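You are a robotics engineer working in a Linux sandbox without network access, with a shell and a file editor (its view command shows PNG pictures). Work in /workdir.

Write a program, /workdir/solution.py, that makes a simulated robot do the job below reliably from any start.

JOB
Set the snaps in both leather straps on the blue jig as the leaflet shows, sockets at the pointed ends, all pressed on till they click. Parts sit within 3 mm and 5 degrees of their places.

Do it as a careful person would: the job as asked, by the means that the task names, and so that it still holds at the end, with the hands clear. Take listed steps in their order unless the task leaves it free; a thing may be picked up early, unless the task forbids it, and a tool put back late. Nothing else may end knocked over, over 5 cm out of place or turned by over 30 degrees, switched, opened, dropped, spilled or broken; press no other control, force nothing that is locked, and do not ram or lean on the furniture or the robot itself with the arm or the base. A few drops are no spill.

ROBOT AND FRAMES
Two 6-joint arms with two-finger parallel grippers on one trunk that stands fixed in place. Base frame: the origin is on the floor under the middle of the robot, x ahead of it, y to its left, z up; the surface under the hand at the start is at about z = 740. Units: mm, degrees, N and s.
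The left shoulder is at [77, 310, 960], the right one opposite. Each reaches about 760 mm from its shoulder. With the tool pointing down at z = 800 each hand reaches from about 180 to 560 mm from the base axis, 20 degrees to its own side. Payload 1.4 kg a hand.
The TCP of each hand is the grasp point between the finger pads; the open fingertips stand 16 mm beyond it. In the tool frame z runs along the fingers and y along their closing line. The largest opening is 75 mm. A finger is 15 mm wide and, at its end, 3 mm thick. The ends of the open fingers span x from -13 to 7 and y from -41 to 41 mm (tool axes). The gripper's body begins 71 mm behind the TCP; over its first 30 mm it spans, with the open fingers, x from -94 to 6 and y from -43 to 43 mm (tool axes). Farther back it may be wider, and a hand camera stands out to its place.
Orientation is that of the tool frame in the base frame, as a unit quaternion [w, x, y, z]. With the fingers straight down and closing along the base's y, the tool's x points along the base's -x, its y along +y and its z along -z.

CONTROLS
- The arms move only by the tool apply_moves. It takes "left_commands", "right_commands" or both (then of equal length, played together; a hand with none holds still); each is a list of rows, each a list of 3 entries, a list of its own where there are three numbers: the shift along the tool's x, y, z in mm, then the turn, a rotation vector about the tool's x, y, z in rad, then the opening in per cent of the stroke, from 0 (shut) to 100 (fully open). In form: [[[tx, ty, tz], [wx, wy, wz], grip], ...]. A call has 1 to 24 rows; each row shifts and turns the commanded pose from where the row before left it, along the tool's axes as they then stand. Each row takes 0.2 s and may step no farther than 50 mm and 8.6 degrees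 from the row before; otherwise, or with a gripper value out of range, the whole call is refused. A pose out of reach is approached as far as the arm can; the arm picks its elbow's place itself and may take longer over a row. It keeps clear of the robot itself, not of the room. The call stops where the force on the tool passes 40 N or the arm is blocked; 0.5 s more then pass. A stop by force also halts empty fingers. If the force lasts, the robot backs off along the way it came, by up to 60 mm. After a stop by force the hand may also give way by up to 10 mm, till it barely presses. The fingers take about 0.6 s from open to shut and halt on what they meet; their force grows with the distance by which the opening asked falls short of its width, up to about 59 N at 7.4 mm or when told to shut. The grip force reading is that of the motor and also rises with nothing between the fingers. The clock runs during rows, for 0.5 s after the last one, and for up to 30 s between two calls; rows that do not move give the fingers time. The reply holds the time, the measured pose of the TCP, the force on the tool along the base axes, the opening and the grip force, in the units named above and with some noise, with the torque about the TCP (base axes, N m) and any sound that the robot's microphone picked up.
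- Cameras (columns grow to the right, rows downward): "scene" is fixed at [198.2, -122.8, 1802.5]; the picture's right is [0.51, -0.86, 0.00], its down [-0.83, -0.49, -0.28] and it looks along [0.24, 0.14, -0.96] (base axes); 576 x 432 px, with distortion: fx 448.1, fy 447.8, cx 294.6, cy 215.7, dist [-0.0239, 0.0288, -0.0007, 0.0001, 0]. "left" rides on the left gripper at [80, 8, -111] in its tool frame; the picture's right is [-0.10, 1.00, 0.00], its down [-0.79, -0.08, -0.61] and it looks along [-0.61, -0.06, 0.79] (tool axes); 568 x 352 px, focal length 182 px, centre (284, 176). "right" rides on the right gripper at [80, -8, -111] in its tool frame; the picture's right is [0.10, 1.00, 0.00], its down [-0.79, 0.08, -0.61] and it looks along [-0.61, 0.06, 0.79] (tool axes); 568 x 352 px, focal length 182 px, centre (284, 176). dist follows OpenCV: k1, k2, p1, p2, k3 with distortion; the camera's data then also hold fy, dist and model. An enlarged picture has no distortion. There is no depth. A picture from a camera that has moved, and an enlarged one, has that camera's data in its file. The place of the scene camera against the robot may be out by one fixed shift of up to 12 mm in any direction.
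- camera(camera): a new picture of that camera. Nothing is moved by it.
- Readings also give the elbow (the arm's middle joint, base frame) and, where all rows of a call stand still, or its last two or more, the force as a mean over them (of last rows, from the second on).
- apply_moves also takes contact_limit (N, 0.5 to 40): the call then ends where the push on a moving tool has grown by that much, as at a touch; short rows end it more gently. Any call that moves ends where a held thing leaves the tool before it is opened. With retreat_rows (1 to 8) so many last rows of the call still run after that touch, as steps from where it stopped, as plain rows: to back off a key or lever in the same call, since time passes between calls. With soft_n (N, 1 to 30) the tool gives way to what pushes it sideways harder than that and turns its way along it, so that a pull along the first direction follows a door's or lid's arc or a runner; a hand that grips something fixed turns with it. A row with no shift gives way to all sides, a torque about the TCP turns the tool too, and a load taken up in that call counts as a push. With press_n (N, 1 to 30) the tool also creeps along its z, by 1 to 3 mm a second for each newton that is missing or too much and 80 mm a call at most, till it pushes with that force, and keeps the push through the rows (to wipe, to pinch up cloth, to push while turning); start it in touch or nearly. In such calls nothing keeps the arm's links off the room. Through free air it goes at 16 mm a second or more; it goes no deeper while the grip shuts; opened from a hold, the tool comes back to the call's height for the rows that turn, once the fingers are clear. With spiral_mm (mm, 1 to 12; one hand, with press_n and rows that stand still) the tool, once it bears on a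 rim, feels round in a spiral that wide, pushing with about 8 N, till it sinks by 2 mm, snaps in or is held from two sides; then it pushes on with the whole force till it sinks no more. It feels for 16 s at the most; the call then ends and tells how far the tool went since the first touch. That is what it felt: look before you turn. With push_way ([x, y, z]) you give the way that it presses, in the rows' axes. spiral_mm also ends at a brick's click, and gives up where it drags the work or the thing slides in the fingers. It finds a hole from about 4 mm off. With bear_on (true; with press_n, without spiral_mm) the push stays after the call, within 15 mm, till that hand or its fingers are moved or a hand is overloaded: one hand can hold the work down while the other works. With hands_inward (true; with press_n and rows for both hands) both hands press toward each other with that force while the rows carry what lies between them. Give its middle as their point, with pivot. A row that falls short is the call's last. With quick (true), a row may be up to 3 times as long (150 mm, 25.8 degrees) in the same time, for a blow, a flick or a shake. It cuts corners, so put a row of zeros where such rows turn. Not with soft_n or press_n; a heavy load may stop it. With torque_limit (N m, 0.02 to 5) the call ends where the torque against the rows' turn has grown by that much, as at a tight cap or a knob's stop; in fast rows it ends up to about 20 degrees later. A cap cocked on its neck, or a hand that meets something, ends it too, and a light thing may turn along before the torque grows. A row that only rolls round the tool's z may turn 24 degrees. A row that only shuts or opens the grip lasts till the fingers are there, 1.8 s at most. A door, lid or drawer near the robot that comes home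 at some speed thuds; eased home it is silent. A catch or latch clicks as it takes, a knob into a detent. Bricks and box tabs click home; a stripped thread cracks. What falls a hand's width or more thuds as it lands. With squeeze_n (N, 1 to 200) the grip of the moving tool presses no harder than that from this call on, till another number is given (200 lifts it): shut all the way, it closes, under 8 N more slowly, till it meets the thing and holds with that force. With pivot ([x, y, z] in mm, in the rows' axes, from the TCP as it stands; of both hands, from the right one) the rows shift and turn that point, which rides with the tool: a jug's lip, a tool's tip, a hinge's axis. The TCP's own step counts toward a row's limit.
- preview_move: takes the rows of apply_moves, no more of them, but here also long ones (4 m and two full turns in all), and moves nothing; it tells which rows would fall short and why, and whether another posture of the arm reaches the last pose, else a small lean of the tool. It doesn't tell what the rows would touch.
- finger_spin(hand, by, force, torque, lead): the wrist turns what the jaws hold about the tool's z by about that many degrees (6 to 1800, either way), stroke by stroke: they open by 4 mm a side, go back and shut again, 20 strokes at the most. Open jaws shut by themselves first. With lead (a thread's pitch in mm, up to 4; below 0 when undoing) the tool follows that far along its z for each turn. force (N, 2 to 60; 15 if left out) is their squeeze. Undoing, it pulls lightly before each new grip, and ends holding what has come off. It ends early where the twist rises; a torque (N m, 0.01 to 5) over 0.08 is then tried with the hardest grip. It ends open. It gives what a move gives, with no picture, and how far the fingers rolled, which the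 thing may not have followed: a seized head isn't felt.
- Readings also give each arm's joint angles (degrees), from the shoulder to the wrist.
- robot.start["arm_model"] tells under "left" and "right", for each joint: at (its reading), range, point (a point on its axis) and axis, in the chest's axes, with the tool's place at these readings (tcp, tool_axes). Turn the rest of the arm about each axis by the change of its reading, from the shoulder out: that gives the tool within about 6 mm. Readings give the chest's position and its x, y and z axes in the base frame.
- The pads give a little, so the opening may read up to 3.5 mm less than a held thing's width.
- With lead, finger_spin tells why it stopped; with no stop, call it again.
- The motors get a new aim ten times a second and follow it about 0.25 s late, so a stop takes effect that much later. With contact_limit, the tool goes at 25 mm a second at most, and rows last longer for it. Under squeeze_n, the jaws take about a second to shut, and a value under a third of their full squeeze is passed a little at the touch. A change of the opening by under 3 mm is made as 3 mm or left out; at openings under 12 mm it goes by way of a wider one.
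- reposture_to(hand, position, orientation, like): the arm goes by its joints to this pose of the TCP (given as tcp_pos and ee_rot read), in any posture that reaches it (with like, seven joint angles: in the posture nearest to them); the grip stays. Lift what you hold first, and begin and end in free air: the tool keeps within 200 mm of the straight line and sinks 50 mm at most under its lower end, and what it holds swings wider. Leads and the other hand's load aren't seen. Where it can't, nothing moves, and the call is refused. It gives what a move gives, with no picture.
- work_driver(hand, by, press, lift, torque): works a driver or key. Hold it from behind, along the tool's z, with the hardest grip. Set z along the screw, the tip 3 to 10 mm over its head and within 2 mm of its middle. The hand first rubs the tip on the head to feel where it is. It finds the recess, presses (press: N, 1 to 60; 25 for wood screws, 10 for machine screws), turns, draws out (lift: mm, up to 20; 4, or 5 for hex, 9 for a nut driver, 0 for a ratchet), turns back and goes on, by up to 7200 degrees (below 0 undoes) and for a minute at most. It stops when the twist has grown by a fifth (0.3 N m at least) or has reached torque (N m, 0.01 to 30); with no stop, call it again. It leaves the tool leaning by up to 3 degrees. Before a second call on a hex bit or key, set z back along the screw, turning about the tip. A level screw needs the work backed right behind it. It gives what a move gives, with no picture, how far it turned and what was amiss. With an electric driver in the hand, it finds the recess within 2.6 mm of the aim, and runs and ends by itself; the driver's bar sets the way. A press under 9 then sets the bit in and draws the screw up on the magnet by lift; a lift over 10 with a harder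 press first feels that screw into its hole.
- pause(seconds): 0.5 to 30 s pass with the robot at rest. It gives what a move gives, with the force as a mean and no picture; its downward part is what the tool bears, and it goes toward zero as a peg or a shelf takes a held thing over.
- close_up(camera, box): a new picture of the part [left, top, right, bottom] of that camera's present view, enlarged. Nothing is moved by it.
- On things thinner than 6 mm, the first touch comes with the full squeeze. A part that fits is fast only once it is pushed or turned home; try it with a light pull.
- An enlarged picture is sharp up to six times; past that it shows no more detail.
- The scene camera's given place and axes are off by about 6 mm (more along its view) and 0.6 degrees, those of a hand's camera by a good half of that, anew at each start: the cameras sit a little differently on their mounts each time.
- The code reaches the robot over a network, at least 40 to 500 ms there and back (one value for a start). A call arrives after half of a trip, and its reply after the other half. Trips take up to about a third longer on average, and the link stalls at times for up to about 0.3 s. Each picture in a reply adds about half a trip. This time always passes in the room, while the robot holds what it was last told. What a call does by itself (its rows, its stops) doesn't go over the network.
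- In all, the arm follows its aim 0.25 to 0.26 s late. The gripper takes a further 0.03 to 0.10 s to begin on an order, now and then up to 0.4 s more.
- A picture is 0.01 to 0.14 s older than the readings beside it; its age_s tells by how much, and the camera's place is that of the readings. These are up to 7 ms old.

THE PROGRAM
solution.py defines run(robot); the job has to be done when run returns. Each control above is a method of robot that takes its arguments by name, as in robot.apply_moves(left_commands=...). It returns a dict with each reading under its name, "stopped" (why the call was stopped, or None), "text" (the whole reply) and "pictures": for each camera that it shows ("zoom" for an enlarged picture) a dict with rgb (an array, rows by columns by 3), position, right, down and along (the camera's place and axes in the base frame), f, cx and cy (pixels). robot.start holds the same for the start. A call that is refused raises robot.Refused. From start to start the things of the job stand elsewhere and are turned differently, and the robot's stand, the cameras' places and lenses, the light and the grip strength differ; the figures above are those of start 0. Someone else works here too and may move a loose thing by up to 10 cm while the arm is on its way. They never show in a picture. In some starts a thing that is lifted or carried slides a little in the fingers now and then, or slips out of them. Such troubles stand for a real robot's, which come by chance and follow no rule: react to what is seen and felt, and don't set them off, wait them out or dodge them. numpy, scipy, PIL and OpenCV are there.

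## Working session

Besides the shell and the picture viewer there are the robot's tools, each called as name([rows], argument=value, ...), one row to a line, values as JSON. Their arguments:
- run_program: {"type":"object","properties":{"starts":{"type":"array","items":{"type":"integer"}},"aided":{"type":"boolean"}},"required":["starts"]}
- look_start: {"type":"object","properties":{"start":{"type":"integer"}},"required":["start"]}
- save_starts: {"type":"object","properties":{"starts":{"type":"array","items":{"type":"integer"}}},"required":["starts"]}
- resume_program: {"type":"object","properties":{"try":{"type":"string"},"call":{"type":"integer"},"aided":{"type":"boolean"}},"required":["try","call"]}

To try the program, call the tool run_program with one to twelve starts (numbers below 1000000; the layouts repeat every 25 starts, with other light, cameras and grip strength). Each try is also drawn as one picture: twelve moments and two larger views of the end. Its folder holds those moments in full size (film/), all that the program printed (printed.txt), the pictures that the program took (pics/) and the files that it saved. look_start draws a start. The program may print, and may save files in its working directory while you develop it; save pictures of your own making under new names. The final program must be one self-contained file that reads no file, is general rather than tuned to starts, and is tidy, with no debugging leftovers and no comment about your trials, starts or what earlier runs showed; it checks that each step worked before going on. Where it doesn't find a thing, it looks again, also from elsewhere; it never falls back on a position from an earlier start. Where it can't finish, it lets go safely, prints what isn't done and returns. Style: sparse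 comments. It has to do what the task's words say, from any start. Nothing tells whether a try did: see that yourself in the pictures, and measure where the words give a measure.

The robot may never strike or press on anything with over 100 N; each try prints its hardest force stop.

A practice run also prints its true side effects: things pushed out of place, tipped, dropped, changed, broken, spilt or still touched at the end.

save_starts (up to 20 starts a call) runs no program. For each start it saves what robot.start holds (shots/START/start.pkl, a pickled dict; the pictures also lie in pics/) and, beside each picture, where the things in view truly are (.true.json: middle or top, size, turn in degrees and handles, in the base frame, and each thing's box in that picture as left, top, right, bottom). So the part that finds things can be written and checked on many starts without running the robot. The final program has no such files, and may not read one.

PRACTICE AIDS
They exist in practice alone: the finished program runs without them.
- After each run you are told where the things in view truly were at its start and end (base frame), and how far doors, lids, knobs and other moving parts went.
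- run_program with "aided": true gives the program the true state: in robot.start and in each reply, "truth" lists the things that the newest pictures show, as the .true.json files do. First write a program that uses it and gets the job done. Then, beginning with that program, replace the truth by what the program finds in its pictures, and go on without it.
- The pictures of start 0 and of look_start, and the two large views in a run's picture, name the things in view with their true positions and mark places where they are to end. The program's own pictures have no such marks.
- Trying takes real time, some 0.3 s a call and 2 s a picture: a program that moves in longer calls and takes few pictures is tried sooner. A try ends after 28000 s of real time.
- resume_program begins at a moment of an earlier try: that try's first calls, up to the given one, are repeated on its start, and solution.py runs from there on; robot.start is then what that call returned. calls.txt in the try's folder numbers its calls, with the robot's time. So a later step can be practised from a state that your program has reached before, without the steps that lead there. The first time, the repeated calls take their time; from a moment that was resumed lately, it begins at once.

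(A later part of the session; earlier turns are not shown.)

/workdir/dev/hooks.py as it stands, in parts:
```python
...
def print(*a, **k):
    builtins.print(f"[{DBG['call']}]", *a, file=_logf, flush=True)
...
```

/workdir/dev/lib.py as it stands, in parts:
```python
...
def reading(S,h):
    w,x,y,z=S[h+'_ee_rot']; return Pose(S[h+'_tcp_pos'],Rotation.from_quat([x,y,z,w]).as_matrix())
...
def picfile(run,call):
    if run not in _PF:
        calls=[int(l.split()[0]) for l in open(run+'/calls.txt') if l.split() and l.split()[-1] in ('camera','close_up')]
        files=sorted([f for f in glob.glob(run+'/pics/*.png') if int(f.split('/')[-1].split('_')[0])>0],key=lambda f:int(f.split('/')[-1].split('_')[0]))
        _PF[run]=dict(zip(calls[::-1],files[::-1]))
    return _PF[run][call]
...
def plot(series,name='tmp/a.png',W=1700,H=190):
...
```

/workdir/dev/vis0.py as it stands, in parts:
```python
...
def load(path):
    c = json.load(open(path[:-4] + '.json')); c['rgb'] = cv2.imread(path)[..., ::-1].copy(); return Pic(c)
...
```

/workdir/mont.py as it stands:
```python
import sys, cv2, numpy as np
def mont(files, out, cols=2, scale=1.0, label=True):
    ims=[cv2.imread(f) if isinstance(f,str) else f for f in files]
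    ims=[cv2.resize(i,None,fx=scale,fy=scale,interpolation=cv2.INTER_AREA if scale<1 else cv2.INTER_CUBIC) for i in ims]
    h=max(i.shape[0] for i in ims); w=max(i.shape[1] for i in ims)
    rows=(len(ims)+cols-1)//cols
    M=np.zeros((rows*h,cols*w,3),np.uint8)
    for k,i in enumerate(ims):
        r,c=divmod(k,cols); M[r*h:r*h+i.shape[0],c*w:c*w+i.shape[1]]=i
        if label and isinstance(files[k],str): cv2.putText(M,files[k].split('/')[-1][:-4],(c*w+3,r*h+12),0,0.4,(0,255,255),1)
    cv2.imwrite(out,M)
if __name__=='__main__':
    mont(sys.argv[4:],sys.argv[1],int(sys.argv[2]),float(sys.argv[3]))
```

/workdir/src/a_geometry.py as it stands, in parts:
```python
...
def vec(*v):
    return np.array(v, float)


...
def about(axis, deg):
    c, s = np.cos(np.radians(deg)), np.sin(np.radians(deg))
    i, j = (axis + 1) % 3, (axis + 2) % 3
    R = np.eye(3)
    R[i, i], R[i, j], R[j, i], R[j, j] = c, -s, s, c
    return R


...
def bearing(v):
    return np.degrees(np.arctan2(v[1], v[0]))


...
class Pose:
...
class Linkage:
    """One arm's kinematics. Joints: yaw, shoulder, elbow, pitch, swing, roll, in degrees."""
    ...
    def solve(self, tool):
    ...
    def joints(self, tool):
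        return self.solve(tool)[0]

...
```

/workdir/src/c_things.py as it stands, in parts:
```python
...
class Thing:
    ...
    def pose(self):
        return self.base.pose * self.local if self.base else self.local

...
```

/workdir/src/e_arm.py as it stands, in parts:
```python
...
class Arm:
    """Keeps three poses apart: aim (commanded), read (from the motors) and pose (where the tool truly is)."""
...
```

```bash
cd /workdir && for s in 9 2 0 3; do echo start $s; grep -E "SEEN|lies" runs/019_start$s/log.txt | awk '{$1=$1};1' | head -30; done
```

```text
start 9
[91] SEEN brass cap left [-1.38 -0.25 1.28]
[95] lies [ 0.21 -0.37 0. ]
[121] SEEN brass cap left [-0.8 0.07 0.64]
[125] lies [-0.18 -0.15 -0. ]
[154] SEEN brass cap left [-0.62 0.19 0.9 ]
[158] lies [ 0.06 0.35 -0. ]
[198] SEEN brass cap left [-1.1 -0.01 0.82]
[202] lies [0.02 0.04 0. ]
[297] SEEN nickel cap right [0.75 0.12 6.87]
[319] SEEN nickel cap right [2.32 0.22 5.51]
[334] SEEN nickel cap right [ 0.09 -0.73 5.92]
[358] SEEN nickel cap right [0.85 0.46 5. ]
[401] SEEN nickel cap right [1.83 0.04 5.58]
[415] SEEN nickel cap right [-0.97 -0.52 4.8 ]
[498] SEEN nickel cap right [2.47 0.83 7.04]
[520] SEEN nickel cap right [ 1.48 -0.14 5.03]
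start 2
[103] SEEN brass cap left [-0.08 0.09 -0.27]
[107] lies [ 0.11 -0.18 0. ]
[136] SEEN brass cap left [-0.52 -0.03 0.35]
[140] lies [ 0.21 -0.23 0. ]
[165] SEEN brass cap left [-0.29 -0.13 -0.01]
[169] lies [ 0.02 0.19 -0. ]
[204] SEEN brass cap left [-0.37 0.27 0.64]
[208] lies [-0.42 -0.01 0. ]
[242] SEEN nickel cap left [-0.22 0.36 0.58]
[246] lies [-0.09 -0.26 0. ]
[297] SEEN nickel cap right [-0.72 -0.26 3.53]
[371] SEEN nickel cap right [2.11 0.21 5.09]
[389] SEEN nickel cap right [ 0.64 -0.25 4.36]
[410] SEEN nickel cap right [-1.99 -0. 1.72]
[414] lies [-0.51 -0.35 0. ]
[445] SEEN nickel cap right [-0.34 -0.01 0.83]
[449] lies [-0.35 -0.36 0. ]
[509] SEEN nickel cap right [-1.05 -0.23 0.79]
[513] lies [ 0.93 0.24 -0. ]
start 0
[52] SEEN brass cap left [-1.85 -0.25 1.01]
[56] lies [-0.04 0.49 0. ]
[85] SEEN brass cap left [-0.64 0.38 0.8 ]
[89] lies [ 0.19 0.13 -0. ]
[142] SEEN brass cap left [ 1.37 -0.82 4.64]
[192] SEEN brass cap left [0.15 0.4 0.93]
[196] lies [ 0.88 -0.29 -0. ]
[281] SEEN brass cap left [0.97 0.16 4.75]
[296] SEEN brass cap left [1.77 0.14 4.84]
[334] SEEN brass cap left [1.55 0.28 4.72]
[349] SEEN brass cap left [1.75 0.37 4.76]
[391] SEEN brass cap left [ 1.65 -0.47 4.86]
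[457] SEEN brass cap left [1.05 0.23 4.34]
[482] SEEN brass cap left [1.05 0.08 4.28]
start 3
[62] SEEN brass cap left [-0.95 0.01 1.06]
[66] lies [-0.11 -0.06 0. ]
[93] SEEN brass cap left [-0.46 0.24 0.61]
[97] lies [0.02 0.12 0. ]
[149] SEEN brass cap left [-0.46 -0.15 0.99]
[153] lies [ 0.26 -0.23 -0. ]
[192] SEEN brass cap left [0.65 0.14 3.84]
[224] SEEN brass cap left [-0.28 0.37 0.82]
[228] lies [ 0.58 0.13 -0. ]
[266] SEEN nickel cap right [-0.85 -0.46 1.51]
[270] lies [ 0.33 0.06 -0. ]
[302] SEEN nickel cap right [-0.92 -0.03 1.21]
[306] lies [-0.16 0.04 0. ]
[343] SEEN nickel cap right [-1.13 -0.02 0.91]
[347] lies [-0.46 -0.38 0. ]
[413] SEEN nickel cap right [-1.38 -0.07 1.29]
[417] lies [-0.09 -0.07 0. ]
```

```bash
cd /workdir && cat > /tmp/v.py <<'E'
import sys; sys.path.insert(0,'/workdir/dev')
from lib import *
fs=[picfile('runs/019_start9',c) for c in (296+0,297,319,334)] if False else None
def pf(run,c):
    for d in (0,1,-1):
        try: return picfile(run,c+d)
        except KeyError: pass
fs=[pf('runs/019_start9',c) for c in (198,297,334)]+[pf('runs/019_start0',c) for c in (85,281,349)]
print(fs)
mont(fs,'tmp/a.png',3,1.0)
E
python3 /tmp/v.py; sed -n 1,400p runs/019_start0/log.txt | grep -v "reg " | sed -n '/==== 2/,$p' | head -90
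```

```text
['runs/019_start9/pics/229_zoom.png', 'runs/019_start9/pics/336_zoom.png', 'runs/019_start9/pics/375_zoom.png', 'runs/019_start0/pics/103_zoom.png', 'runs/019_start0/pics/322_zoom.png', 'runs/019_start0/pics/394_zoom.png']
[89] ==== 2 brass cap (43, 24, -3.6) 117.9
[89] pick brass cap left 10
[94]    settle 2.5 True 1 [-0.81 -0.54 -2.12] room 51
[98]    settle (1.4, 1.4, 1) True 2 [-0.4  -0.6   0.68] room 53
[99]  at [ 0.1  -0.87  0.9 ]
[100]  shut 3.3
[102]  held [ 0.3  -0.78  0.  ] [ 2.48 -0.03 23.25] [-0.07  0.07  0.75]
[107]    settle 2.5 True 1 [ 0.8   0.09 -0.77] room 22
[109]  in hand [ 0.02  0.09 -0.  ]
[121]    settle 0.45 False 12 [ 0.71 -1.29  0.68] room 24
[134]    settle 0.45 False 12 [-0.29  0.82  0.79] room 24
[138]    settle 0.45 True 3 [-0.2  -0.13 -0.23] room 24
[139]  over [ 1.4  -1.96  8.21]
[140]  down [ 0.03 -2.03  4.47]
[142]  SEEN brass cap left [ 1.37 -0.82  4.64]
[142] SETBACK the brass cap has missed its pocket
[146]    settle 2.5 True 1 [-0.88 -0.11  0.45] room 21
[148]  in hand [-0.01  0.02  0.  ]
[160]    settle 0.45 False 12 [0.71 0.36 0.9 ] room 24
[173]    settle 0.45 False 12 [ 0.24 -1.15  2.81] room 24
[186]    settle 0.45 False 12 [-1.99  1.34 -1.73] room 24
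[188]    settle 0.45 True 1 [0.04 0.17 0.27] room 24
[189]  over [ 1.94 -1.38  8.59]
[190]  down [ 0.29 -0.11  0.98]
[192]  SEEN brass cap left [0.15 0.4  0.93]
[196]  lies [ 0.88 -0.29 -0.  ]
[196] CHECKPOINT step 3 277.4
[196] ==== 3 brass cap (85, 24, -3.6) 277.4
[196] pick brass cap left 18
[201]    settle 2.5 True 1 [-1.1   0.08 -1.51] room 52
[204]    settle (1.4, 1.4, 1) True 1 [1.07 0.27 0.25] room 51
[205]  at [ 1.73 -0.09  0.13]
[206]  shut 3.2
[208]  held [ 0.08 -0.02  0.  ] [ 6.06  0.11 22.23] [ 1.75 -0.09  0.1 ]
[213]    settle 2.5 True 1 [-1.12  0.85 -1.57] room 20
[215]  in hand [-0.03  0.02  0.01]
[225]    settle 0.45 True 10 [-0.04 -0.16  0.43] room 22
[238]    settle 0.45 False 12 [-1.62 -0.47 -0.51] room 23
[241]    settle 0.45 True 2 [-0.09 -0.28 -0.28] room 23
[254]    settle 0.45 False 12 [-0.07  1.1  -3.18] room 22
[255] SETBACK the left hand does not come to rest
[261]    settle 2.5 True 3 [-1.46  0.87 -0.88] room 21
[263]  in hand [-0.01  0.    0.  ]
[275]    settle 0.45 False 12 [-0.57  0.74 -0.33] room 23
[277]    settle 0.45 True 1 [0.   0.1  0.28] room 23
[278]  over [ 1.63 -0.95  8.46]
[279]  down [ 0.79 -0.22  4.1 ]
[281]  SEEN brass cap left [0.97 0.16 4.75]
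[281] SETBACK the brass cap has missed its pocket
[288]    settle 2.5 True 4 [-0.09 -0.27 -1.3 ] room 20
[290]  in hand [-0.03  0.03  0.01]
[291]    settle 0.45 True 1 [-0.27  0.25 -1.29] room 23
[292]    settle 0.45 True 0 [-0.55  0.49 -2.02] room 23
[293]  over [ 1.26 -0.64  6.47]
[294]  down [ 1.55 -0.68  4.38]
[296]  SEEN brass cap left [1.77 0.14 4.84]
[296] SETBACK the brass cap has missed its pocket
[300]    settle 2.5 True 1 [-1.01  1.43  0.27] room 20
[302]  in hand [-0.02  0.    0.01]
[314]    settle 0.45 False 12 [ 0.91 -0.68 -0.77] room 23
[327]    settle 0.45 True 12 [-0.04 -0.08  1.09] room 23
[329]    settle 0.45 True 1 [ 0.31  0.01 -0.08] room 23
[330]    settle 0.45 True 0 [ 0.07  0.23 -0.84] room 23
[331]  over [ 1.9  -0.98  7.63]
[332]  down [ 0.78 -1.17  4.07]
[334]  SEEN brass cap left [1.55 0.28 4.72]
[334] SETBACK the brass cap has missed its pocket
[338]    settle 2.5 True 1 [-0.66 -0.99 -1.17] room 20
[340]  in hand [-0.01  0.01  0.  ]
[345]    settle 0.45 True 5 [ 0.37 -0.03  0.6 ] room 23
[346]  over [ 2.3  -1.11  8.8 ]
[347]  down [ 1.25 -0.74  4.14]
[349]  SEEN brass cap left [1.75 0.37 4.76]
[349] SETBACK the brass cap has missed its pocket
[353]    settle 2.5 True 1 [-0.61 -0.21 -0.45] room 20
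[355]  in hand [-0.  0.  0.]
[367]    settle 0.45 False 12 [ 1.56 -1.47  3.86] room 23
[373]    settle 0.45 True 5 [ 0.31 -0.23  0.66] room 23
[382]    settle 0.45 True 8 [-0.56  0.56 -1.2 ] room 23
[387]    settle 0.45 True 4 [-0.47  0.21 -0.95] room 23
[388]  over [ 1.34 -1.46  7.39]
[389]  down [ 0.78 -1.55  4.24]
[391]  SEEN brass cap left [ 1.65 -0.47  4.86]
[391] SETBACK the brass cap has missed its pocket
[400]    settle 2.5 True 6 [-1.14 -0.27 -1.42] room 20
[402]  in hand [-0.04  0.    0.01]
[406]    settle 0.45 True 4 [ 0.1   0.26 -0.16] room 23
[419]    settle 0.45 True 12 [ 0.44 -0.37  1.2 ] room 23
[432]    settle 0.45 False 12 [-0.58  0.44 -3.54] room 22
[445]    settle 0.45 False 12 [ 0.02  0.2  -2.18] room 23
```

View /workdir/tmp/a.png

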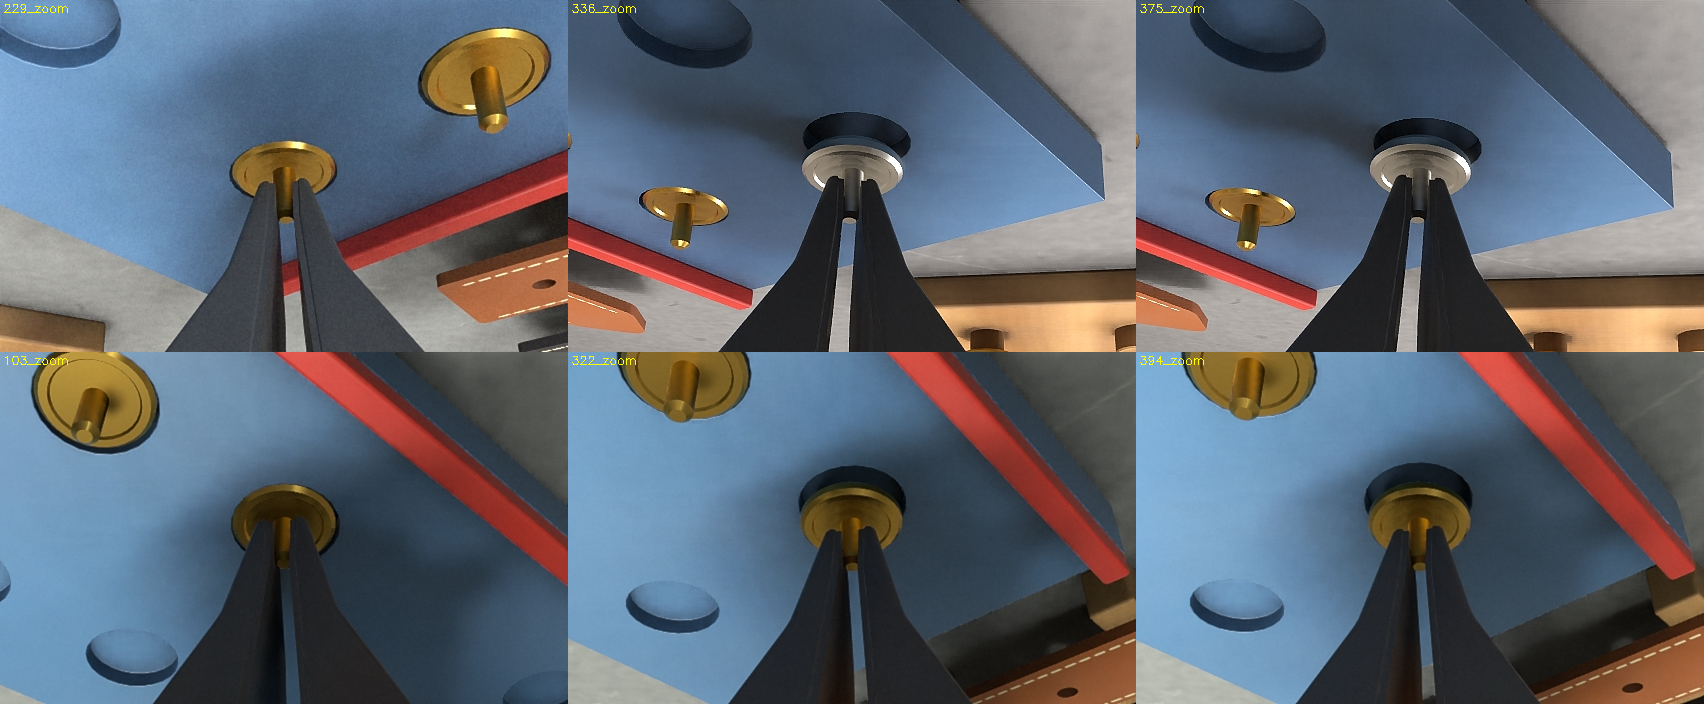

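```bash
cd /workdir && cat > /tmp/v.py <<'E'
import sys; sys.path.insert(0,'/workdir/dev')
from lib import *
D=pickle.load(open('runs/019_start0/log.pkl','rb'))
M={m['call']:m for m in D['moves']}
S=pickle.load(open(glob.glob('shots/0/start.pkl')[0],'rb'))
L=Linkage(S['arm_model']['left'],vec(*S['chest position']))
for c,h,q,t,d,o in D['nudges']:
    if 148<c<175:
        m=M[c]; aim=L.joints(Pose(*m['aim']))
        print(c,'ask',t,'got',d,'q-aim',m['q']-aim, 'q-rd', m['q']-L.joints(Pose(*m['read'])))
E
python3 /tmp/v.py
```

```text
149 ask [ 0.    1.41 -0.   -1.58  0.    0.4 ] got [ 0.   1.5  0.1 -1.9  0.   0.5] q-aim [ 0.    0.09  0.1  -0.32 -0.    0.1 ] q-rd [ 0.02  0.03 -0.14  0.14 -0.03  0.04]
150 ask [ 0.   -0.22 -0.    0.24  0.    0.33] got [ 0.  -0.2  0.8 -0.1  0.1  0.2] q-aim [ 0.    0.02  0.8  -0.34  0.1  -0.13] q-rd [-0.04 -0.07  0.15 -0.05 -0.   -0.05]
151 ask [ 0.   -0.38  0.   -0.26  0.   -0.85] got [ 0.  -0.5 -0.5 -0.6  0.  -1.1] q-aim [ 0.   -0.12 -0.5  -0.34 -0.   -0.25] q-rd [ 0.01 -0.17  0.18 -0.13 -0.03 -0.04]
152 ask [ 0.    0.29 -0.    0.68  0.    0.66] got [ 0.   0.5 -0.8  1.  -0.1  0.7] q-aim [ 0.    0.21 -0.8   0.32 -0.1   0.04] q-rd [-0.04  0.02  0.1  -0.02 -0.05  0.03]
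153 ask [ 0.    0.34  0.    0.37  0.   -0.2 ] got [ 0.   0.4  0.5  0.4  0.1 -0.3] q-aim [ 0.    0.06  0.5   0.03  0.1  -0.1 ] q-rd [-0.   -0.09  0.16 -0.08  0.05  0.01]
154 ask [ 0.   -0.39 -0.   -0.45  0.    0.49] got [ 0.1 -0.5  0.5 -0.8  0.   0.8] q-aim [ 0.1  -0.11  0.5  -0.35 -0.    0.31] q-rd [ 0.03 -0.03  0.03 -0.01  0.02  0.02]
155 ask [ 0.   -0.15  0.   -0.08  0.   -1.09] got [ 0.   0.   0.   0.2 -0.1 -1.3] q-aim [-0.    0.15  0.    0.28 -0.1  -0.21] q-rd [ 0.04 -0.05  0.03  0.   -0.13  0.03]
156 ask [ 0.   -0.17 -0.   -0.27  0.    0.  ] got [ 0.  -0.1  0.  -0.2  0.   0. ] q-aim [ 0.    0.07  0.    0.07 -0.   -0.  ] q-rd [ 0.03 -0.1   0.12 -0.07  0.03  0.04]
157 ask [ 0.   -0.08  0.    0.    0.    0.64] got [-0.1  0.  -0.1  0.2  0.1  0.7] q-aim [-0.1   0.08 -0.1   0.2   0.1   0.06] q-rd [-0.01  0.07 -0.19  0.14  0.08 -0.04]
158 ask [ 0.   -0.    0.   -0.23  0.    0.22] got [ 0.1  0.   0.4 -0.5  0.   0.1] q-aim [ 0.1  -0.    0.4  -0.27 -0.   -0.12] q-rd [ 0.03 -0.06  0.1  -0.01  0.07 -0.11]
159 ask [ 0.   -0.19  0.    0.    0.   -0.59] got [ 0.1 -0.6  0.4 -0.2  0.  -0.6] q-aim [ 0.1  -0.41  0.4  -0.2  -0.   -0.01] q-rd [ 0.01 -0.19  0.25 -0.17  0.08 -0.13]
160 ask [ 0.    0.15  0.   -0.12 -0.31  0.  ] got [ 0.   0.   0.1 -0.2 -0.3  0. ] q-aim [ 0.   -0.15  0.1  -0.08  0.01 -0.  ] q-rd [-0.02 -0.1   0.09 -0.03 -0.03 -0.03]
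162 ask [0.   0.   0.   0.   0.   1.13] got [-0.2  0.1 -0.1  0.2  0.   1.2] q-aim [-0.2   0.1  -0.1   0.2  -0.    0.07] q-rd [-0.01  0.02 -0.02  0.01 -0.02 -0.04]
163 ask [ 0.    0.08 -0.   -0.22  0.83 -1.04] got [ 0.1  0.8 -1.1  0.1  1.  -1.1] q-aim [ 0.1   0.72 -1.1   0.32  0.17 -0.06] q-rd [ 0.03 -0.05  0.17 -0.08 -0.02  0.02]
164 ask [ 0.   -0.13 -0.    0.62 -0.3   0.  ] got [ 0.1 -0.6  0.8  0.3 -0.3  0. ] q-aim [ 0.1  -0.47  0.8  -0.32 -0.    0.  ] q-rd [ 0.05 -0.06  0.14 -0.07 -0.05 -0.01]
165 ask [ 0.    0.    0.   -0.32 -0.25  0.  ] got [-0.1  0.   0.  -0.2 -0.1  0. ] q-aim [-0.1  -0.    0.    0.12  0.15 -0.  ] q-rd [-0.01 -0.07  0.21 -0.19 -0.08  0.03]
166 ask [ 0.    0.    0.   -0.18 -0.   -0.29] got [ 0.   0.  -0.7  0.2  0.  -0.4] q-aim [ 0.   -0.   -0.7   0.38 -0.   -0.11] q-rd [-0.06 -0.12  0.29 -0.17  0.1   0.05]
167 ask [ 0.    0.41 -0.    0.25  0.    0.35] got [ 0.   0.4 -0.1  0.7  0.   0.6] q-aim [ 0.   -0.01 -0.1   0.45 -0.    0.25] q-rd [ 0.04 -0.05  0.07 -0.02 -0.05  0.03]
168 ask [ 0.   -0.    0.   -0.4  -0.    0.17] got [-0.1  0.  -0.5  0.   0.   0.1] q-aim [-0.1  -0.   -0.5   0.4   0.   -0.07] q-rd [-0.02 -0.04  0.14 -0.03 -0.08 -0.08]
169 ask [0.   0.33 0.   0.   0.   0.28] got [ 0.2  0.2  0.5 -0.7  0.   0.3] q-aim [ 0.2  -0.13  0.5  -0.7   0.    0.02] q-rd [ 0.02 -0.14  0.19 -0.2   0.02 -0.04]
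170 ask [ 0.   -0.21  0.    0.22  0.   -1.24] got [ 0.   0.   0.8  0.  -0.1 -1.2] q-aim [ 0.    0.21  0.8  -0.22 -0.1   0.04] q-rd [-0.02  0.02 -0.11  0.08  0.01 -0.07]
171 ask [ 0.   -0.61  0.   -0.38  0.   -0.15] got [-0.1 -0.8  0.1 -0.5  0.1 -0.2] q-aim [-0.1  -0.19  0.1  -0.12  0.1  -0.05] q-rd [-0.01 -0.23  0.38 -0.31  0.02 -0.06]
172 ask [0.   0.15 0.   0.   0.   0.86] got [ 0.1  0.   0.5 -0.3 -0.1  0.8] q-aim [ 0.1  -0.15  0.5  -0.3  -0.1  -0.06] q-rd [ 0.04 -0.14  0.17 -0.12 -0.08 -0.04]
173 ask [ 0.   -0.15 -0.    0.    0.   -0.51] got [-0.1 -0.2 -0.5  0.4  0.1 -0.6] q-aim [-0.1  -0.05 -0.5   0.4   0.1  -0.09] q-rd [ 0.03 -0.18  0.26 -0.22 -0.01  0.04]
```

```bash
cd /workdir && head -5 runs/019_start0/calls.txt; sed -n 148,152p runs/019_start0/calls.txt | cut -c1-600; cat > /tmp/v.py <<'E'
import sys; sys.path.insert(0,'/workdir/dev')
from lib import *
D=pickle.load(open('runs/019_start0/log.pkl','rb'))
S=pickle.load(open(glob.glob('shots/0/start.pkl')[0],'rb'))
L=Linkage(S['arm_model']['left'],vec(*S['chest position']))
print(L.upper,L.fore,L.link,L.wrist)
N={n[0]:n for n in D['nudges']}
raw=reading(S,'left'); cur=raw; rows=[]
for m in D['moves']:
    if m['hand']!='left': continue
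    aim=Pose(*m['aim']); rd=Pose(*m['read'])
    if m['ok']: raw=raw*cur.inv*aim
    else: raw=rd
    cur=aim
    n=N.get(m['call'])
    if n and n[5].get('free',True) and m['ok']:
        miss=m['q']-L.joints(aim); cur=L.pose(m['q']-np.clip(.65*miss,-Arm.SCATTER,Arm.SCATTER))
    rows.append((m['call'],m['q']-L.joints(raw),m['q'],n))
    if 148<m['call']<175: print(m['call'],'q-raw',m['q']-L.joints(raw),'q',m['q'], 'got',n[4] if n else '')
c=np.array([r[0] for r in rows]); e=np.array([r[1] for r in rows])
plot([('j%d'%j,[(c,e[:,j])]) for j in range(6)])
E
python3 /tmp/v.py
```

```text
1 2.0 s apply_moves
2 4.5 s apply_moves
3 5.7 s apply_moves
4 6.8 s apply_moves
5 7.1 s close_up
148 204.7 s close_up
149 207.0 s apply_moves
150 208.7 s apply_moves
151 210.3 s apply_moves
152 212.3 s apply_moves
264.0126890889906 252.16671072923168 73.93957701265305 [ -44.07    0.02 -166.39]
149 q-raw [ 0.05 -0.07  0.52 -0.5  -0.13  0.16] q [-31.3   65.31  34.53  69.95  -0.91   0.59] got [ 0.   1.5  0.1 -1.9  0.   0.5]
150 q-raw [ 0.05 -0.11  1.25 -0.66 -0.03 -0.03] q [-31.3   65.11  35.33  69.85  -0.81   0.79] got [ 0.  -0.2  0.8 -0.1  0.1  0.2]
151 q-raw [ 0.05 -0.23  0.51 -0.81 -0.1  -0.2 ] q [-31.3   64.61  34.83  69.25  -0.81  -0.31] got [ 0.  -0.5 -0.5 -0.6  0.  -1.1]
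152 q-raw [ 0.05  0.05 -0.05 -0.31 -0.2  -0.04] q [-31.3   65.11  34.03  70.25  -0.91   0.39] got [ 0.   0.5 -0.8  1.  -0.1  0.7]
153 q-raw [ 0.05 -0.02  0.67 -0.45 -0.03 -0.16] q [-31.3   65.51  34.53  70.65  -0.81   0.09] got [ 0.   0.4  0.5  0.4  0.1 -0.3]
154 q-raw [ 0.15 -0.17  0.94 -0.83 -0.1   0.21] q [-31.2   65.01  35.03  69.85  -0.81   0.89] got [ 0.1 -0.5  0.5 -0.8  0.   0.8]
155 q-raw [ 0.09  0.05  0.69 -0.36 -0.2  -0.12] q [-31.2   65.01  35.03  70.05  -0.91  -0.41] got [ 0.   0.   0.   0.2 -0.1 -1.3]
156 q-raw [ 0.09  0.02  0.7  -0.48 -0.13 -0.  ] q [-31.2   64.91  35.03  69.85  -0.91  -0.41] got [ 0.  -0.1  0.  -0.2  0.   0. ]
157 q-raw [-0.01  0.06  0.6  -0.32 -0.03  0.06] q [-31.3   64.91  34.93  70.05  -0.81   0.29] got [-0.1  0.  -0.1  0.2  0.1  0.7]
158 q-raw [ 0.15  0.    1.06 -0.73 -0.1  -0.11] q [-31.2   64.91  35.33  69.55  -0.81   0.39] got [ 0.1  0.   0.4 -0.5  0.   0.1]
159 q-raw [ 0.19 -0.41  1.22 -0.74 -0.1  -0.04] q [-31.1   64.31  35.73  69.35  -0.81  -0.21] got [ 0.1 -0.6  0.4 -0.2  0.  -0.6]
160 q-raw [ 0.12 -0.37  1.07 -0.69 -0.09 -0.03] q [-31.1   64.31  35.83  69.15  -1.11  -0.21] got [ 0.   0.   0.1 -0.2 -0.3  0. ]
162 q-raw [-0.08 -0.17  0.91 -0.44 -0.09  0.04] q [-31.3   64.41  35.73  69.35  -1.11   0.99] got [-0.2  0.1 -0.1  0.2  0.   1.2]
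163 q-raw [ 0.11  0.48 -0.13 -0.25  0.08 -0.06] q [-31.2   65.21  34.63  69.45  -0.11  -0.11] got [ 0.1  0.8 -1.1  0.1  1.  -1.1]
164 q-raw [ 0.15 -0.17  0.91 -0.75 -0.04 -0.03] q [-31.1   64.61  35.43  69.75  -0.41  -0.11] got [ 0.1 -0.6  0.8  0.3 -0.3  0. ]
165 q-raw [-0.02  0.01  0.67 -0.45  0.11 -0.03] q [-31.2   64.61  35.43  69.55  -0.51  -0.11] got [-0.1  0.   0.  -0.2 -0.1  0. ]
166 q-raw [ 0.05  0.01 -0.03 -0.15  0.02 -0.14] q [-31.2   64.61  34.73  69.75  -0.51  -0.51] got [ 0.   0.  -0.7  0.2  0.  -0.4]
167 q-raw [ 0.05 -0.    0.11  0.13  0.01  0.19] q [-31.2   65.01  34.63  70.45  -0.51   0.09] got [ 0.   0.4 -0.1  0.7  0.   0.6]
168 q-raw [-0.05  0.01 -0.33  0.35  0.01 -0.  ] q [-31.3   65.01  34.13  70.45  -0.51   0.19] got [-0.1  0.  -0.5  0.   0.   0.1]
169 q-raw [ 0.21 -0.12  0.41 -0.53  0.01  0.06] q [-31.1   65.21  34.63  69.75  -0.51   0.49] got [ 0.2  0.2  0.5 -0.7  0.   0.3]
170 q-raw [ 0.12  0.17  0.98 -0.57 -0.09  0.09] q [-31.1   65.21  35.43  69.75  -0.61  -0.71] got [ 0.   0.   0.8  0.  -0.1 -1.2]
171 q-raw [ 0.02 -0.15  0.83 -0.55  0.08  0.01] q [-31.2   64.41  35.53  69.25  -0.51  -0.91] got [-0.1 -0.8  0.1 -0.5  0.1 -0.2]
172 q-raw [ 0.19 -0.18  1.27 -0.77 -0.09 -0.02] q [-31.1   64.41  36.03  68.95  -0.61  -0.11] got [ 0.1  0.   0.5 -0.3 -0.1  0.8]
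173 q-raw [ 0.02 -0.14  0.52 -0.18  0.08 -0.06] q [-31.2   64.21  35.53  69.35  -0.51  -0.71] got [-0.1 -0.2 -0.5  0.4  0.1 -0.6]
```

View /workdir/tmp/a.png

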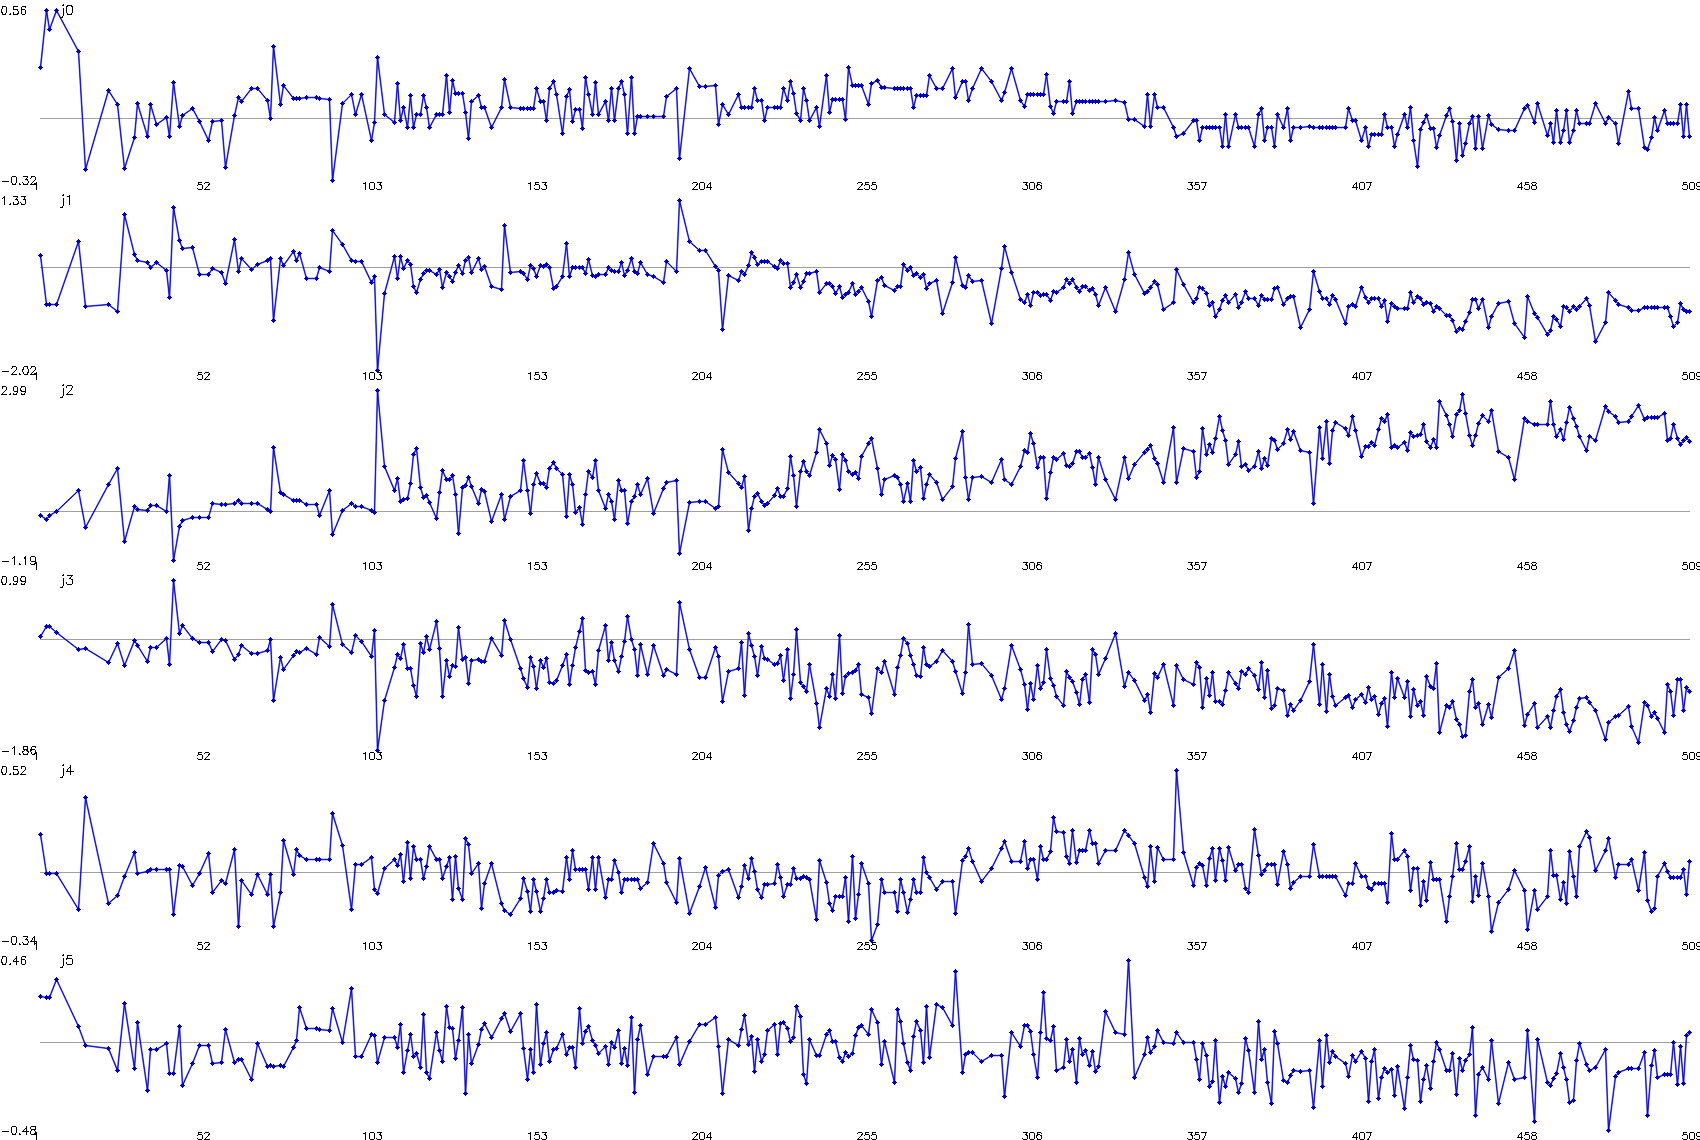

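```bash
cd /workdir && cat > /tmp/v.py <<'E'
import sys; sys.path.insert(0,'/workdir/dev')
from lib import *
R=[]
for s in (9,2,0,3):
    D=pickle.load(open(f'runs/019_start{s}/log.pkl','rb'))
    prev=None
    for c,h,q,t,d,o in D['nudges']:
        t=t*(abs(t)>.04)
        if o.get('free',True) and abs(t).max()<2.5 and prev is not None and prev[0]>=c-2 and prev[1]==h: R.append(np.r_[s,q,t,d,prev[3]*(abs(prev[3])>.04),prev[4]])
        prev=(c,h,q,t,d,o)
R=np.array(R); print(len(R))
q,t,d,pt,pd=R[:,1:7],R[:,7:13],R[:,13:19],R[:,19:25],R[:,25:31]
for lo,hi in ((0,28),(28,34),(34,40),(40,50),(50,65),(65,150)):
    k=(q[:,2]>=lo)&(q[:,2]<hi)
    print(lo,hi,k.sum(),'held',np.array([np.sqrt(np.mean(d[k&(t[:,j]==0),j]**2)) for j in range(6)]),'moved',np.array([np.std((d-t)[k&(t[:,j]!=0),j]*np.sign(t[k&(t[:,j]!=0),j])) for j in range(6)]),'over',np.array([np.mean((d-t)[k&(t[:,j]!=0),j]*np.sign(t[k&(t[:,j]!=0),j])) for j in range(6)]))
k=(q[:,2]<42)&(t[:,2]==0)
X=np.c_[np.sign(t),t,pd-pt,np.ones(len(t))][k]; y=d[k,2]
w=np.linalg.lstsq(X,y,rcond=None)[0]; print(w[:6],w[6:12],w[12:18],w[18], y.std(), (y-X@w).std())
for s in (9,2,0,3):
  for name,kk in (('sh moved',t[:,1]!=0),('sh held',t[:,1]==0)):
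    kk=kk&k&(R[:,0]==s); print(s,name,kk.sum(),d[kk,2].std(), q[kk,2].mean())
E
python3 /tmp/v.py 2>&1 | grep -v -i warn
```

```text
  ret = _var(a, axis=axis, dtype=dtype, out=out, ddof=ddof,
  arrmean = um.true_divide(arrmean, div, out=arrmean,
  ret = ret.dtype.type(ret / rcount)
  return _methods._mean(a, axis=axis, dtype=dtype,
  ret = ret.dtype.type(ret / rcount)
862
0 28 76 held [0.08 0.08 0.61 0.48 0.06 0.04] moved [0.   0.26 0.4  0.38 0.12 0.11] over [-0.06  0.05 -0.13 -0.04  0.04  0.03]
28 34 323 held [0.07 0.05 0.4  0.39 0.06 0.04] moved [0.1  0.19 0.64 0.36 0.13 0.12] over [-0.05 -0.01  0.03  0.12  0.03  0.05]
34 40 284 held [0.08 0.05 0.39 0.33 0.07 0.04] moved [0.14 0.18 0.52 0.32 0.13 0.11] over [-0.12  0.01  0.22  0.12 -0.01  0.07]
40 50 45 held [0.07 0.07 0.26 0.24 0.06 0.04] moved [ nan 0.16 0.6  0.27 0.1  0.12] over [ nan 0.   0.01 0.17 0.01 0.07]
50 65 22 held [0.05 0.07 0.16 0.16 0.06 0.04] moved [0.1  0.15 0.18 0.23 0.16 0.11] over [-0.03  0.07 -0.16 -0.03 -0.03 -0.02]
65 150 112 held [0.08 0.04 0.09 0.13 0.06 0.05] moved [0.08 0.21 0.12 0.19 0.15 0.11] over [-0.09  0.13  0.01  0.07  0.05  0.06]
[-3.07 -0.16 -0.    0.02  0.02  0.07] [13.09  0.25 -0.    0.17  0.15 -0.07] [0.13 0.11 0.12 0.2  0.19 0.07] 0.0047873220368210125 0.4240773917532173 0.406807763545548
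9 sh moved 148 0.4057807946707112 32.068048630403965
9 sh held 61 0.3041326037898396 32.26300061397324
2 sh moved 83 0.4839625715371602 31.390379226278068
2 sh held 36 0.3446571923620827 31.882491703677132
0 sh moved 169 0.44779491947298355 34.94160867291238
0 sh held 65 0.31122586406264285 35.016519915515936
3 sh moved 58 0.5535019847180328 30.025269145643357
3 sh held 24 0.34937941012919227 30.947445522250046
```

```bash
cd /workdir && ls shots/9 shots/9/pics 2>/dev/null; python3 - <<'E'
import json,glob
f=glob.glob('shots/9/**/*scene*.true.json',recursive=True)[0]
T=json.load(open(f))
T=T if isinstance(T,list) else T.get('things',T)
for t in T: print({k:v for k,v in t.items() if k!='box'})
E
```

```text
shots/9:
pics
start.pkl

shots/9/pics:
000_left.json
000_left.png
000_left.true.json
000_right.json
000_right.png
000_right.true.json
000_scene.json
000_scene.png
000_scene.true.json
{'name': 'snap jig', 'centre': [511.0, 50.0, 751.0], 'size': [270.0, 118.0, 22.0], 'yaw': -90.0, 'tilt': 0, 'foot_top_z': [740.0, 762.0]}
{'name': 'brass snap cap', 'centre': [549.0, 429.0, 767.0], 'size': [20.0, 20.0, 14.0], 'yaw': -115.0, 'tilt': 0, 'foot_top_z': [760.0, 774.0]}
{'name': 'brass snap cap', 'centre': [528.0, 383.0, 767.0], 'size': [20.0, 20.0, 14.0], 'yaw': -115.0, 'tilt': 0, 'foot_top_z': [760.0, 774.0]}
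{'name': 'brass snap cap', 'centre': [507.0, 338.0, 767.0], 'size': [20.0, 20.0, 14.0], 'yaw': -115.0, 'tilt': 0, 'foot_top_z': [760.0, 774.0]}
{'name': 'brass snap cap', 'centre': [487.0, 292.0, 767.0], 'size': [20.0, 20.0, 14.0], 'yaw': -115.0, 'tilt': 0, 'foot_top_z': [760.0, 774.0]}
{'name': 'brown leather strap', 'centre': [625.0, 78.0, 756.0], 'size': [234.0, 32.0, 4.0], 'yaw': -95.0, 'tilt': 0, 'foot_top_z': [754.0, 757.0]}
{'name': 'nickel snap cap', 'centre': [516.0, -205.0, 767.0], 'size': [20.0, 20.0, 14.0], 'yaw': -70.0, 'tilt': 0, 'foot_top_z': [760.0, 774.0]}
{'name': 'nickel snap cap', 'centre': [534.0, -252.0, 767.0], 'size': [20.0, 20.0, 14.0], 'yaw': -70.0, 'tilt': 0, 'foot_top_z': [760.0, 774.0]}
{'name': 'nickel snap cap', 'centre': [551.0, -299.0, 767.0], 'size': [20.0, 20.0, 14.0], 'yaw': -70.0, 'tilt': 0, 'foot_top_z': [760.0, 774.0]}
{'name': 'nickel snap cap', 'centre': [568.0, -345.0, 767.0], 'size': [20.0, 20.0, 14.0], 'yaw': -70.0, 'tilt': 0, 'foot_top_z': [760.0, 774.0]}
{'name': 'black leather strap', 'centre': [689.0, 73.0, 756.0], 'size': [234.0, 32.0, 4.0], 'yaw': -95.0, 'tilt': 0, 'foot_top_z': [754.0, 757.0]}
{'name': 'brass snap socket', 'centre': [555.0, 316.0, 763.0], 'size': [19.0, 19.0, 6.0], 'yaw': -115.0, 'tilt': 0, 'foot_top_z': [760.0, 766.0]}
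{'name': 'brass snap socket', 'centre': [596.0, 407.0, 763.0], 'size': [19.0, 19.0, 6.0], 'yaw': -115.0, 'tilt': 0, 'foot_top_z': [760.0, 766.0]}
{'name': 'brass snap stud', 'centre': [534.0, 271.0, 764.0], 'size': [19.0, 19.0, 8.0], 'yaw': -115.0, 'tilt': 0, 'foot_top_z': [760.0, 768.0]}
{'name': 'brass snap stud', 'centre': [575.0, 362.0, 764.0], 'size': [19.0, 19.0, 8.0], 'yaw': -115.0, 'tilt': 0, 'foot_top_z': [760.0, 768.0]}
{'name': 'nickel snap socket', 'centre': [600.0, -280.0, 763.0], 'size': [19.0, 19.0, 6.0], 'yaw': -70.0, 'tilt': 0, 'foot_top_z': [760.0, 766.0]}
```

```bash
cd /workdir && grep -E "reg|held|SEEN|over|down" runs/019_start9/log.txt | sed -n 18,60p
```

```text
[86]    reg l jig track True 0.97/0.99 [-0.1  -0.34 -0.18 -0.08  0.05  0.  ]
[86]    reg l board aside True 0.72/0.88 [ 0.09  0.05 -0.04  0.01 -0.01  0.01]
[88]    reg l jig track True 0.97/0.99 [-0.02 -0.13 -0.    0.01  0.01 -0.05]
[88]  over [0.81 1.24 8.47]
[89]  down [-0.6  -1.13  0.81]
[90]    reg l jig track True 0.91/0.96 [-0.35 -0.37  0.47  0.   -0.06 -0.06]
[91]  SEEN brass cap left [-1.38 -0.25  1.28]
[94]    reg l jig track True 0.95/0.97 [-0.68 -0.68 -0.42  0.11  0.02 -0.08]
[94]    reg l board aside True 0.93/0.98 [ 0.15 -0.04 -0.    0.03 -0.03 -0.03]
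[98]    reg l board seek True 0.99/1.00 [ 1.33 -0.13 -0.71 -0.22 -0.11 -0.08]
[102]    reg l board track True 0.99/1.00 [ 0.05 -1.15  0.17 -0.09  0.03 -0.08]
[105]    reg l board track True 0.98/1.00 [ 0.05  0.59  0.13  0.   -0.04 -0.05]
[107]    reg l board track True 0.98/1.00 [ 0.11 -0.31 -0.24 -0.04 -0.02  0.05]
[108]  held [ 0.12 -0.05  0.  ] [ 4.07  0.06 23.48] [0.57 0.08 0.98]
[112]    reg l jig seek True 0.85/0.93 [-2.32 -0.47 -0.54  0.44 -0.01 -0.28]
[114]    reg l jig track True 0.83/0.92 [-0.38 -0.35 -0.42  0.08  0.1  -0.14]
[118]    reg l jig track True 0.81/0.92 [ 0.06  0.09  0.3   0.11  0.01 -0.01]
[118]  over [0.81 1.59 9.27]
[119]  down [-0.56 -0.69  0.41]
[120]    reg l jig track True 0.83/0.92 [-0.06 -0.13  0.23 -0.03 -0.05  0.03]
[121]  SEEN brass cap left [-0.8   0.07  0.64]
[124]    reg l jig track True 0.85/0.94 [-0.32 -0.25 -0.5   0.09 -0.03 -0.01]
[128]    reg l board seek True 0.99/1.00 [ 0.38  0.94 -0.25 -0.5  -0.02  0.15]
[133]    reg l board track True 0.98/1.00 [ 0.48 -0.89  0.64 -0.07 -0.06 -0.09]
[138]    reg l board track True 0.98/1.00 [-0.08 -0.73 -0.07 -0.01 -0.02 -0.13]
[140]    reg l board track True 0.98/1.00 [ 0.04 -0.18  0.05 -0.01 -0.03  0.03]
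[141]  held [ 0.03 -0.62 -0.  ] [ 5.76  0.   22.64] [-0.19 -0.08  0.08]
[145]    reg l jig seek True 0.97/0.99 [-2.25 -1.   -0.36  0.49  0.05 -0.46]
[147]    reg l jig track True 0.94/0.97 [-0.58  1.6  -1.    0.19  0.06  0.07]
[150]    reg l jig track True 0.93/0.97 [ 0.33 -0.32  0.96 -0.   -0.04  0.1 ]
[151]    reg l jig track True 0.93/0.97 [ 0.33 -0.19  0.44 -0.02 -0.05  0.02]
[151]  over [0.99 2.03 8.63]
[152]  down [-0.38  0.51  2.26]
[153]    reg l jig track True 0.89/0.95 [-0.82  0.1  -1.35  0.08  0.09 -0.06]
[154]  SEEN brass cap left [-0.62  0.19  0.9 ]
[157]    reg l jig track True 0.94/0.97 [-0.31 -0.07 -0.04  0.09 -0.01 -0.04]
[161]    reg l board seek True 0.98/1.00 [ 0.65  1.03  0.05 -0.47  0.08  0.28]
[164]    reg l board track True 0.98/1.00 [ 0.48 -0.74  0.33 -0.16 -0.16 -0.16]
[169]    reg l board track True 0.96/0.99 [-0.05  0.09 -0.15 -0.01  0.05  0.05]
[171]    reg l board track True 0.96/1.00 [ 0.13  0.02 -0.08 -0.02 -0.04 -0.02]
[172]  held [ 0.12 -0.01  0.  ] [ 7.11  0.06 22.96] [-0.08  0.12  0.77]
[176]    reg l jig seek True 0.95/0.98 [-1.92 -0.3  -0.92  0.65  0.09 -0.36]
[181]    reg l jig track True 0.89/0.98 [-0.07  1.13 -1.    0.18  0.06  0.05]
```

```bash
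cd /workdir && cat > /tmp/v.py <<'E'
import sys; sys.path.insert(0,'/workdir/dev')
from lib import *
S=pickle.load(open(glob.glob('shots/0/start.pkl')[0],'rb'))
Ls={h:Linkage(S['arm_model'][h],vec(*S['chest position'])) for h in ('left','right')}
for s in (9,2,0,3):
    D=pickle.load(open(f'runs/019_start{s}/log.pkl','rb'))
    V=[v for v in D['views'] if v['thing']=='jig' and v['care']=='track']
    N=D['nudges']; rows=[]
    for a,b in zip(V,V[1:]):
        if a['hand']!=b['hand']: continue
        L=Ls[a['hand']]; ra,rb=Pose(*a['read']),Pose(*b['read'])
        if norm(ra.p-rb.p)>4 : continue
        ns=[n for n in N if a['call']<n[0]<b['call']]
        if any(not n[5].get('free',True) for n in ns): continue
        J=Pose(*a['pose'])
        ta,tb=J*Pose(*a['rel']).inv,J*Pose(*b['rel']).inv
        tip=vec(3,0,22); e=(tb(tip)-ta(tip))-(rb(tip)-ra(tip))
        e=about(2,-bearing(ra.p-L.base))@e
        def lastdir(call):
            out=np.zeros(6)
            for n in N:
                if n[0]<call and n[1]==a['hand']: out=np.where(abs(n[4])>.15,np.sign(n[4]),out)
            return out
        wa=L.joints(ra)-L.joints(Pose(*a['aim'])); wb=L.joints(rb)-L.joints(Pose(*b['aim']))
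        rows.append(np.r_[e,lastdir(b['call'])-lastdir(a['call']),wb-wa,L.joints(rb)-L.joints(ra),len(ns)])
    R=np.array(rows); e=R[:,:3]
    print('start',s,len(R),'sd',e.std(0),'no move',(R[:,-1]==0).sum(),e[R[:,-1]==0].std(0))
    for name,X in (('dir',R[:,3:9]),('wind',R[:,9:15]),('dq',R[:,15:21])):
        w=np.linalg.solve(X.T@X+np.eye(6)*.5,X.T@e); print('  ',name,(e-X@w).std(0),'\n',w.T)
E
python3 /tmp/v.py 2>&1 | grep -v -i warn
```

```text
  ret = _var(a, axis=axis, dtype=dtype, out=out, ddof=ddof,
  arrmean = um.true_divide(arrmean, div, out=arrmean,
  ret = um.true_divide(
start 9 21 sd [0.25 0.75 0.53] no move 3 [0.2  0.03 0.22]
   dir [0.24 0.47 0.38] 
 [[-0.09 -0.05 -0.06  0.03 -0.01  0.03]
 [-0.16 -0.04  0.07  0.    0.47 -0.09]
 [-0.11  0.01 -0.14  0.11 -0.13  0.12]]
   wind [0.24 0.66 0.51] 
 [[ 0.06 -0.11 -0.04  0.22 -0.1   0.14]
 [-0.44  0.24  0.11  0.15 -1.33  0.5 ]
 [ 0.3  -0.09 -0.08  0.35  0.14 -0.06]]
   dq [0.22 0.55 0.38] 
 [[ 0.   -0.08  0.04  0.07 -0.27  0.11]
 [-1.51  0.51  0.21 -0.11  0.75  0.15]
 [ 0.05 -0.3   0.01  0.35 -0.85  0.07]]
start 2 11 sd [0.23 0.58 0.28] no move 0 [nan nan nan]
   dir [0.15 0.37 0.2 ] 
 [[ 0.   -0.06 -0.21 -0.13 -0.02  0.04]
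 [ 0.   -0.15 -0.45 -0.21  0.04  0.13]
 [ 0.   -0.12 -0.22 -0.14 -0.05 -0.01]]
   wind [0.19 0.49 0.25] 
 [[-0.04 -0.09  0.18  0.21  0.07  0.22]
 [ 0.06  0.01  0.14  0.75 -0.36  0.4 ]
 [ 0.03  0.03 -0.12  0.11 -0.01  0.27]]
   dq [0.16 0.43 0.26] 
 [[-0.14 -0.18  0.    0.22  0.18  0.01]
 [-0.55 -0.3   0.05  0.44  0.28  0.24]
 [-0.05 -0.16 -0.12 -0.08  0.19  0.06]]
start 0 21 sd [0.53 0.77 0.44] no move 2 [0.04 0.03 0.08]
   dir [0.41 0.43 0.35] 
 [[ 0.21 -0.1  -0.01  0.03 -0.21 -0.13]
 [-0.29 -0.15 -0.41  0.25  0.38  0.01]
 [ 0.02 -0.19 -0.09  0.05 -0.12 -0.07]]
   wind [0.45 0.56 0.41] 
 [[ 0.13  0.15  0.33  0.12 -0.98  0.35]
 [-0.2  -0.8  -0.91  0.57  0.79 -0.76]
 [ 0.09 -0.14  0.3   0.14 -0.34  0.13]]
   dq [0.43 0.36 0.41] 
 [[ 0.31 -0.19 -0.05  0.2  -0.51 -0.25]
 [-0.88 -0.39 -0.15  0.03  1.09  0.21]
 [ 0.11 -0.25  0.04  0.21 -0.24 -0.03]]
start 3 11 sd [0.29 0.46 0.47] no move 2 [0.06 0.02 0.04]
   dir [0.16 0.28 0.24] 
 [[ 0.   -0.3  -0.24  0.1   0.08  0.04]
 [ 0.    0.35  0.52  0.14  0.09  0.01]
 [ 0.   -0.53 -0.41  0.01 -0.04  0.12]]
   wind [0.27 0.45 0.42] 
 [[ 0.02 -0.05  0.18  0.2  -0.08  0.09]
 [-0.04 -0.2   0.2  -0.06  0.   -0.18]
 [ 0.06  0.21 -0.07  0.46 -0.18  0.18]]
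   dq [0.22 0.3  0.37] 
 [[ 0.05 -0.34  0.12  0.22 -0.18 -0.16]
 [-0.37  0.02  0.02  0.23  0.73 -0.02]
 [ 0.2  -0.35  0.09  0.22 -0.53 -0.28]]
```

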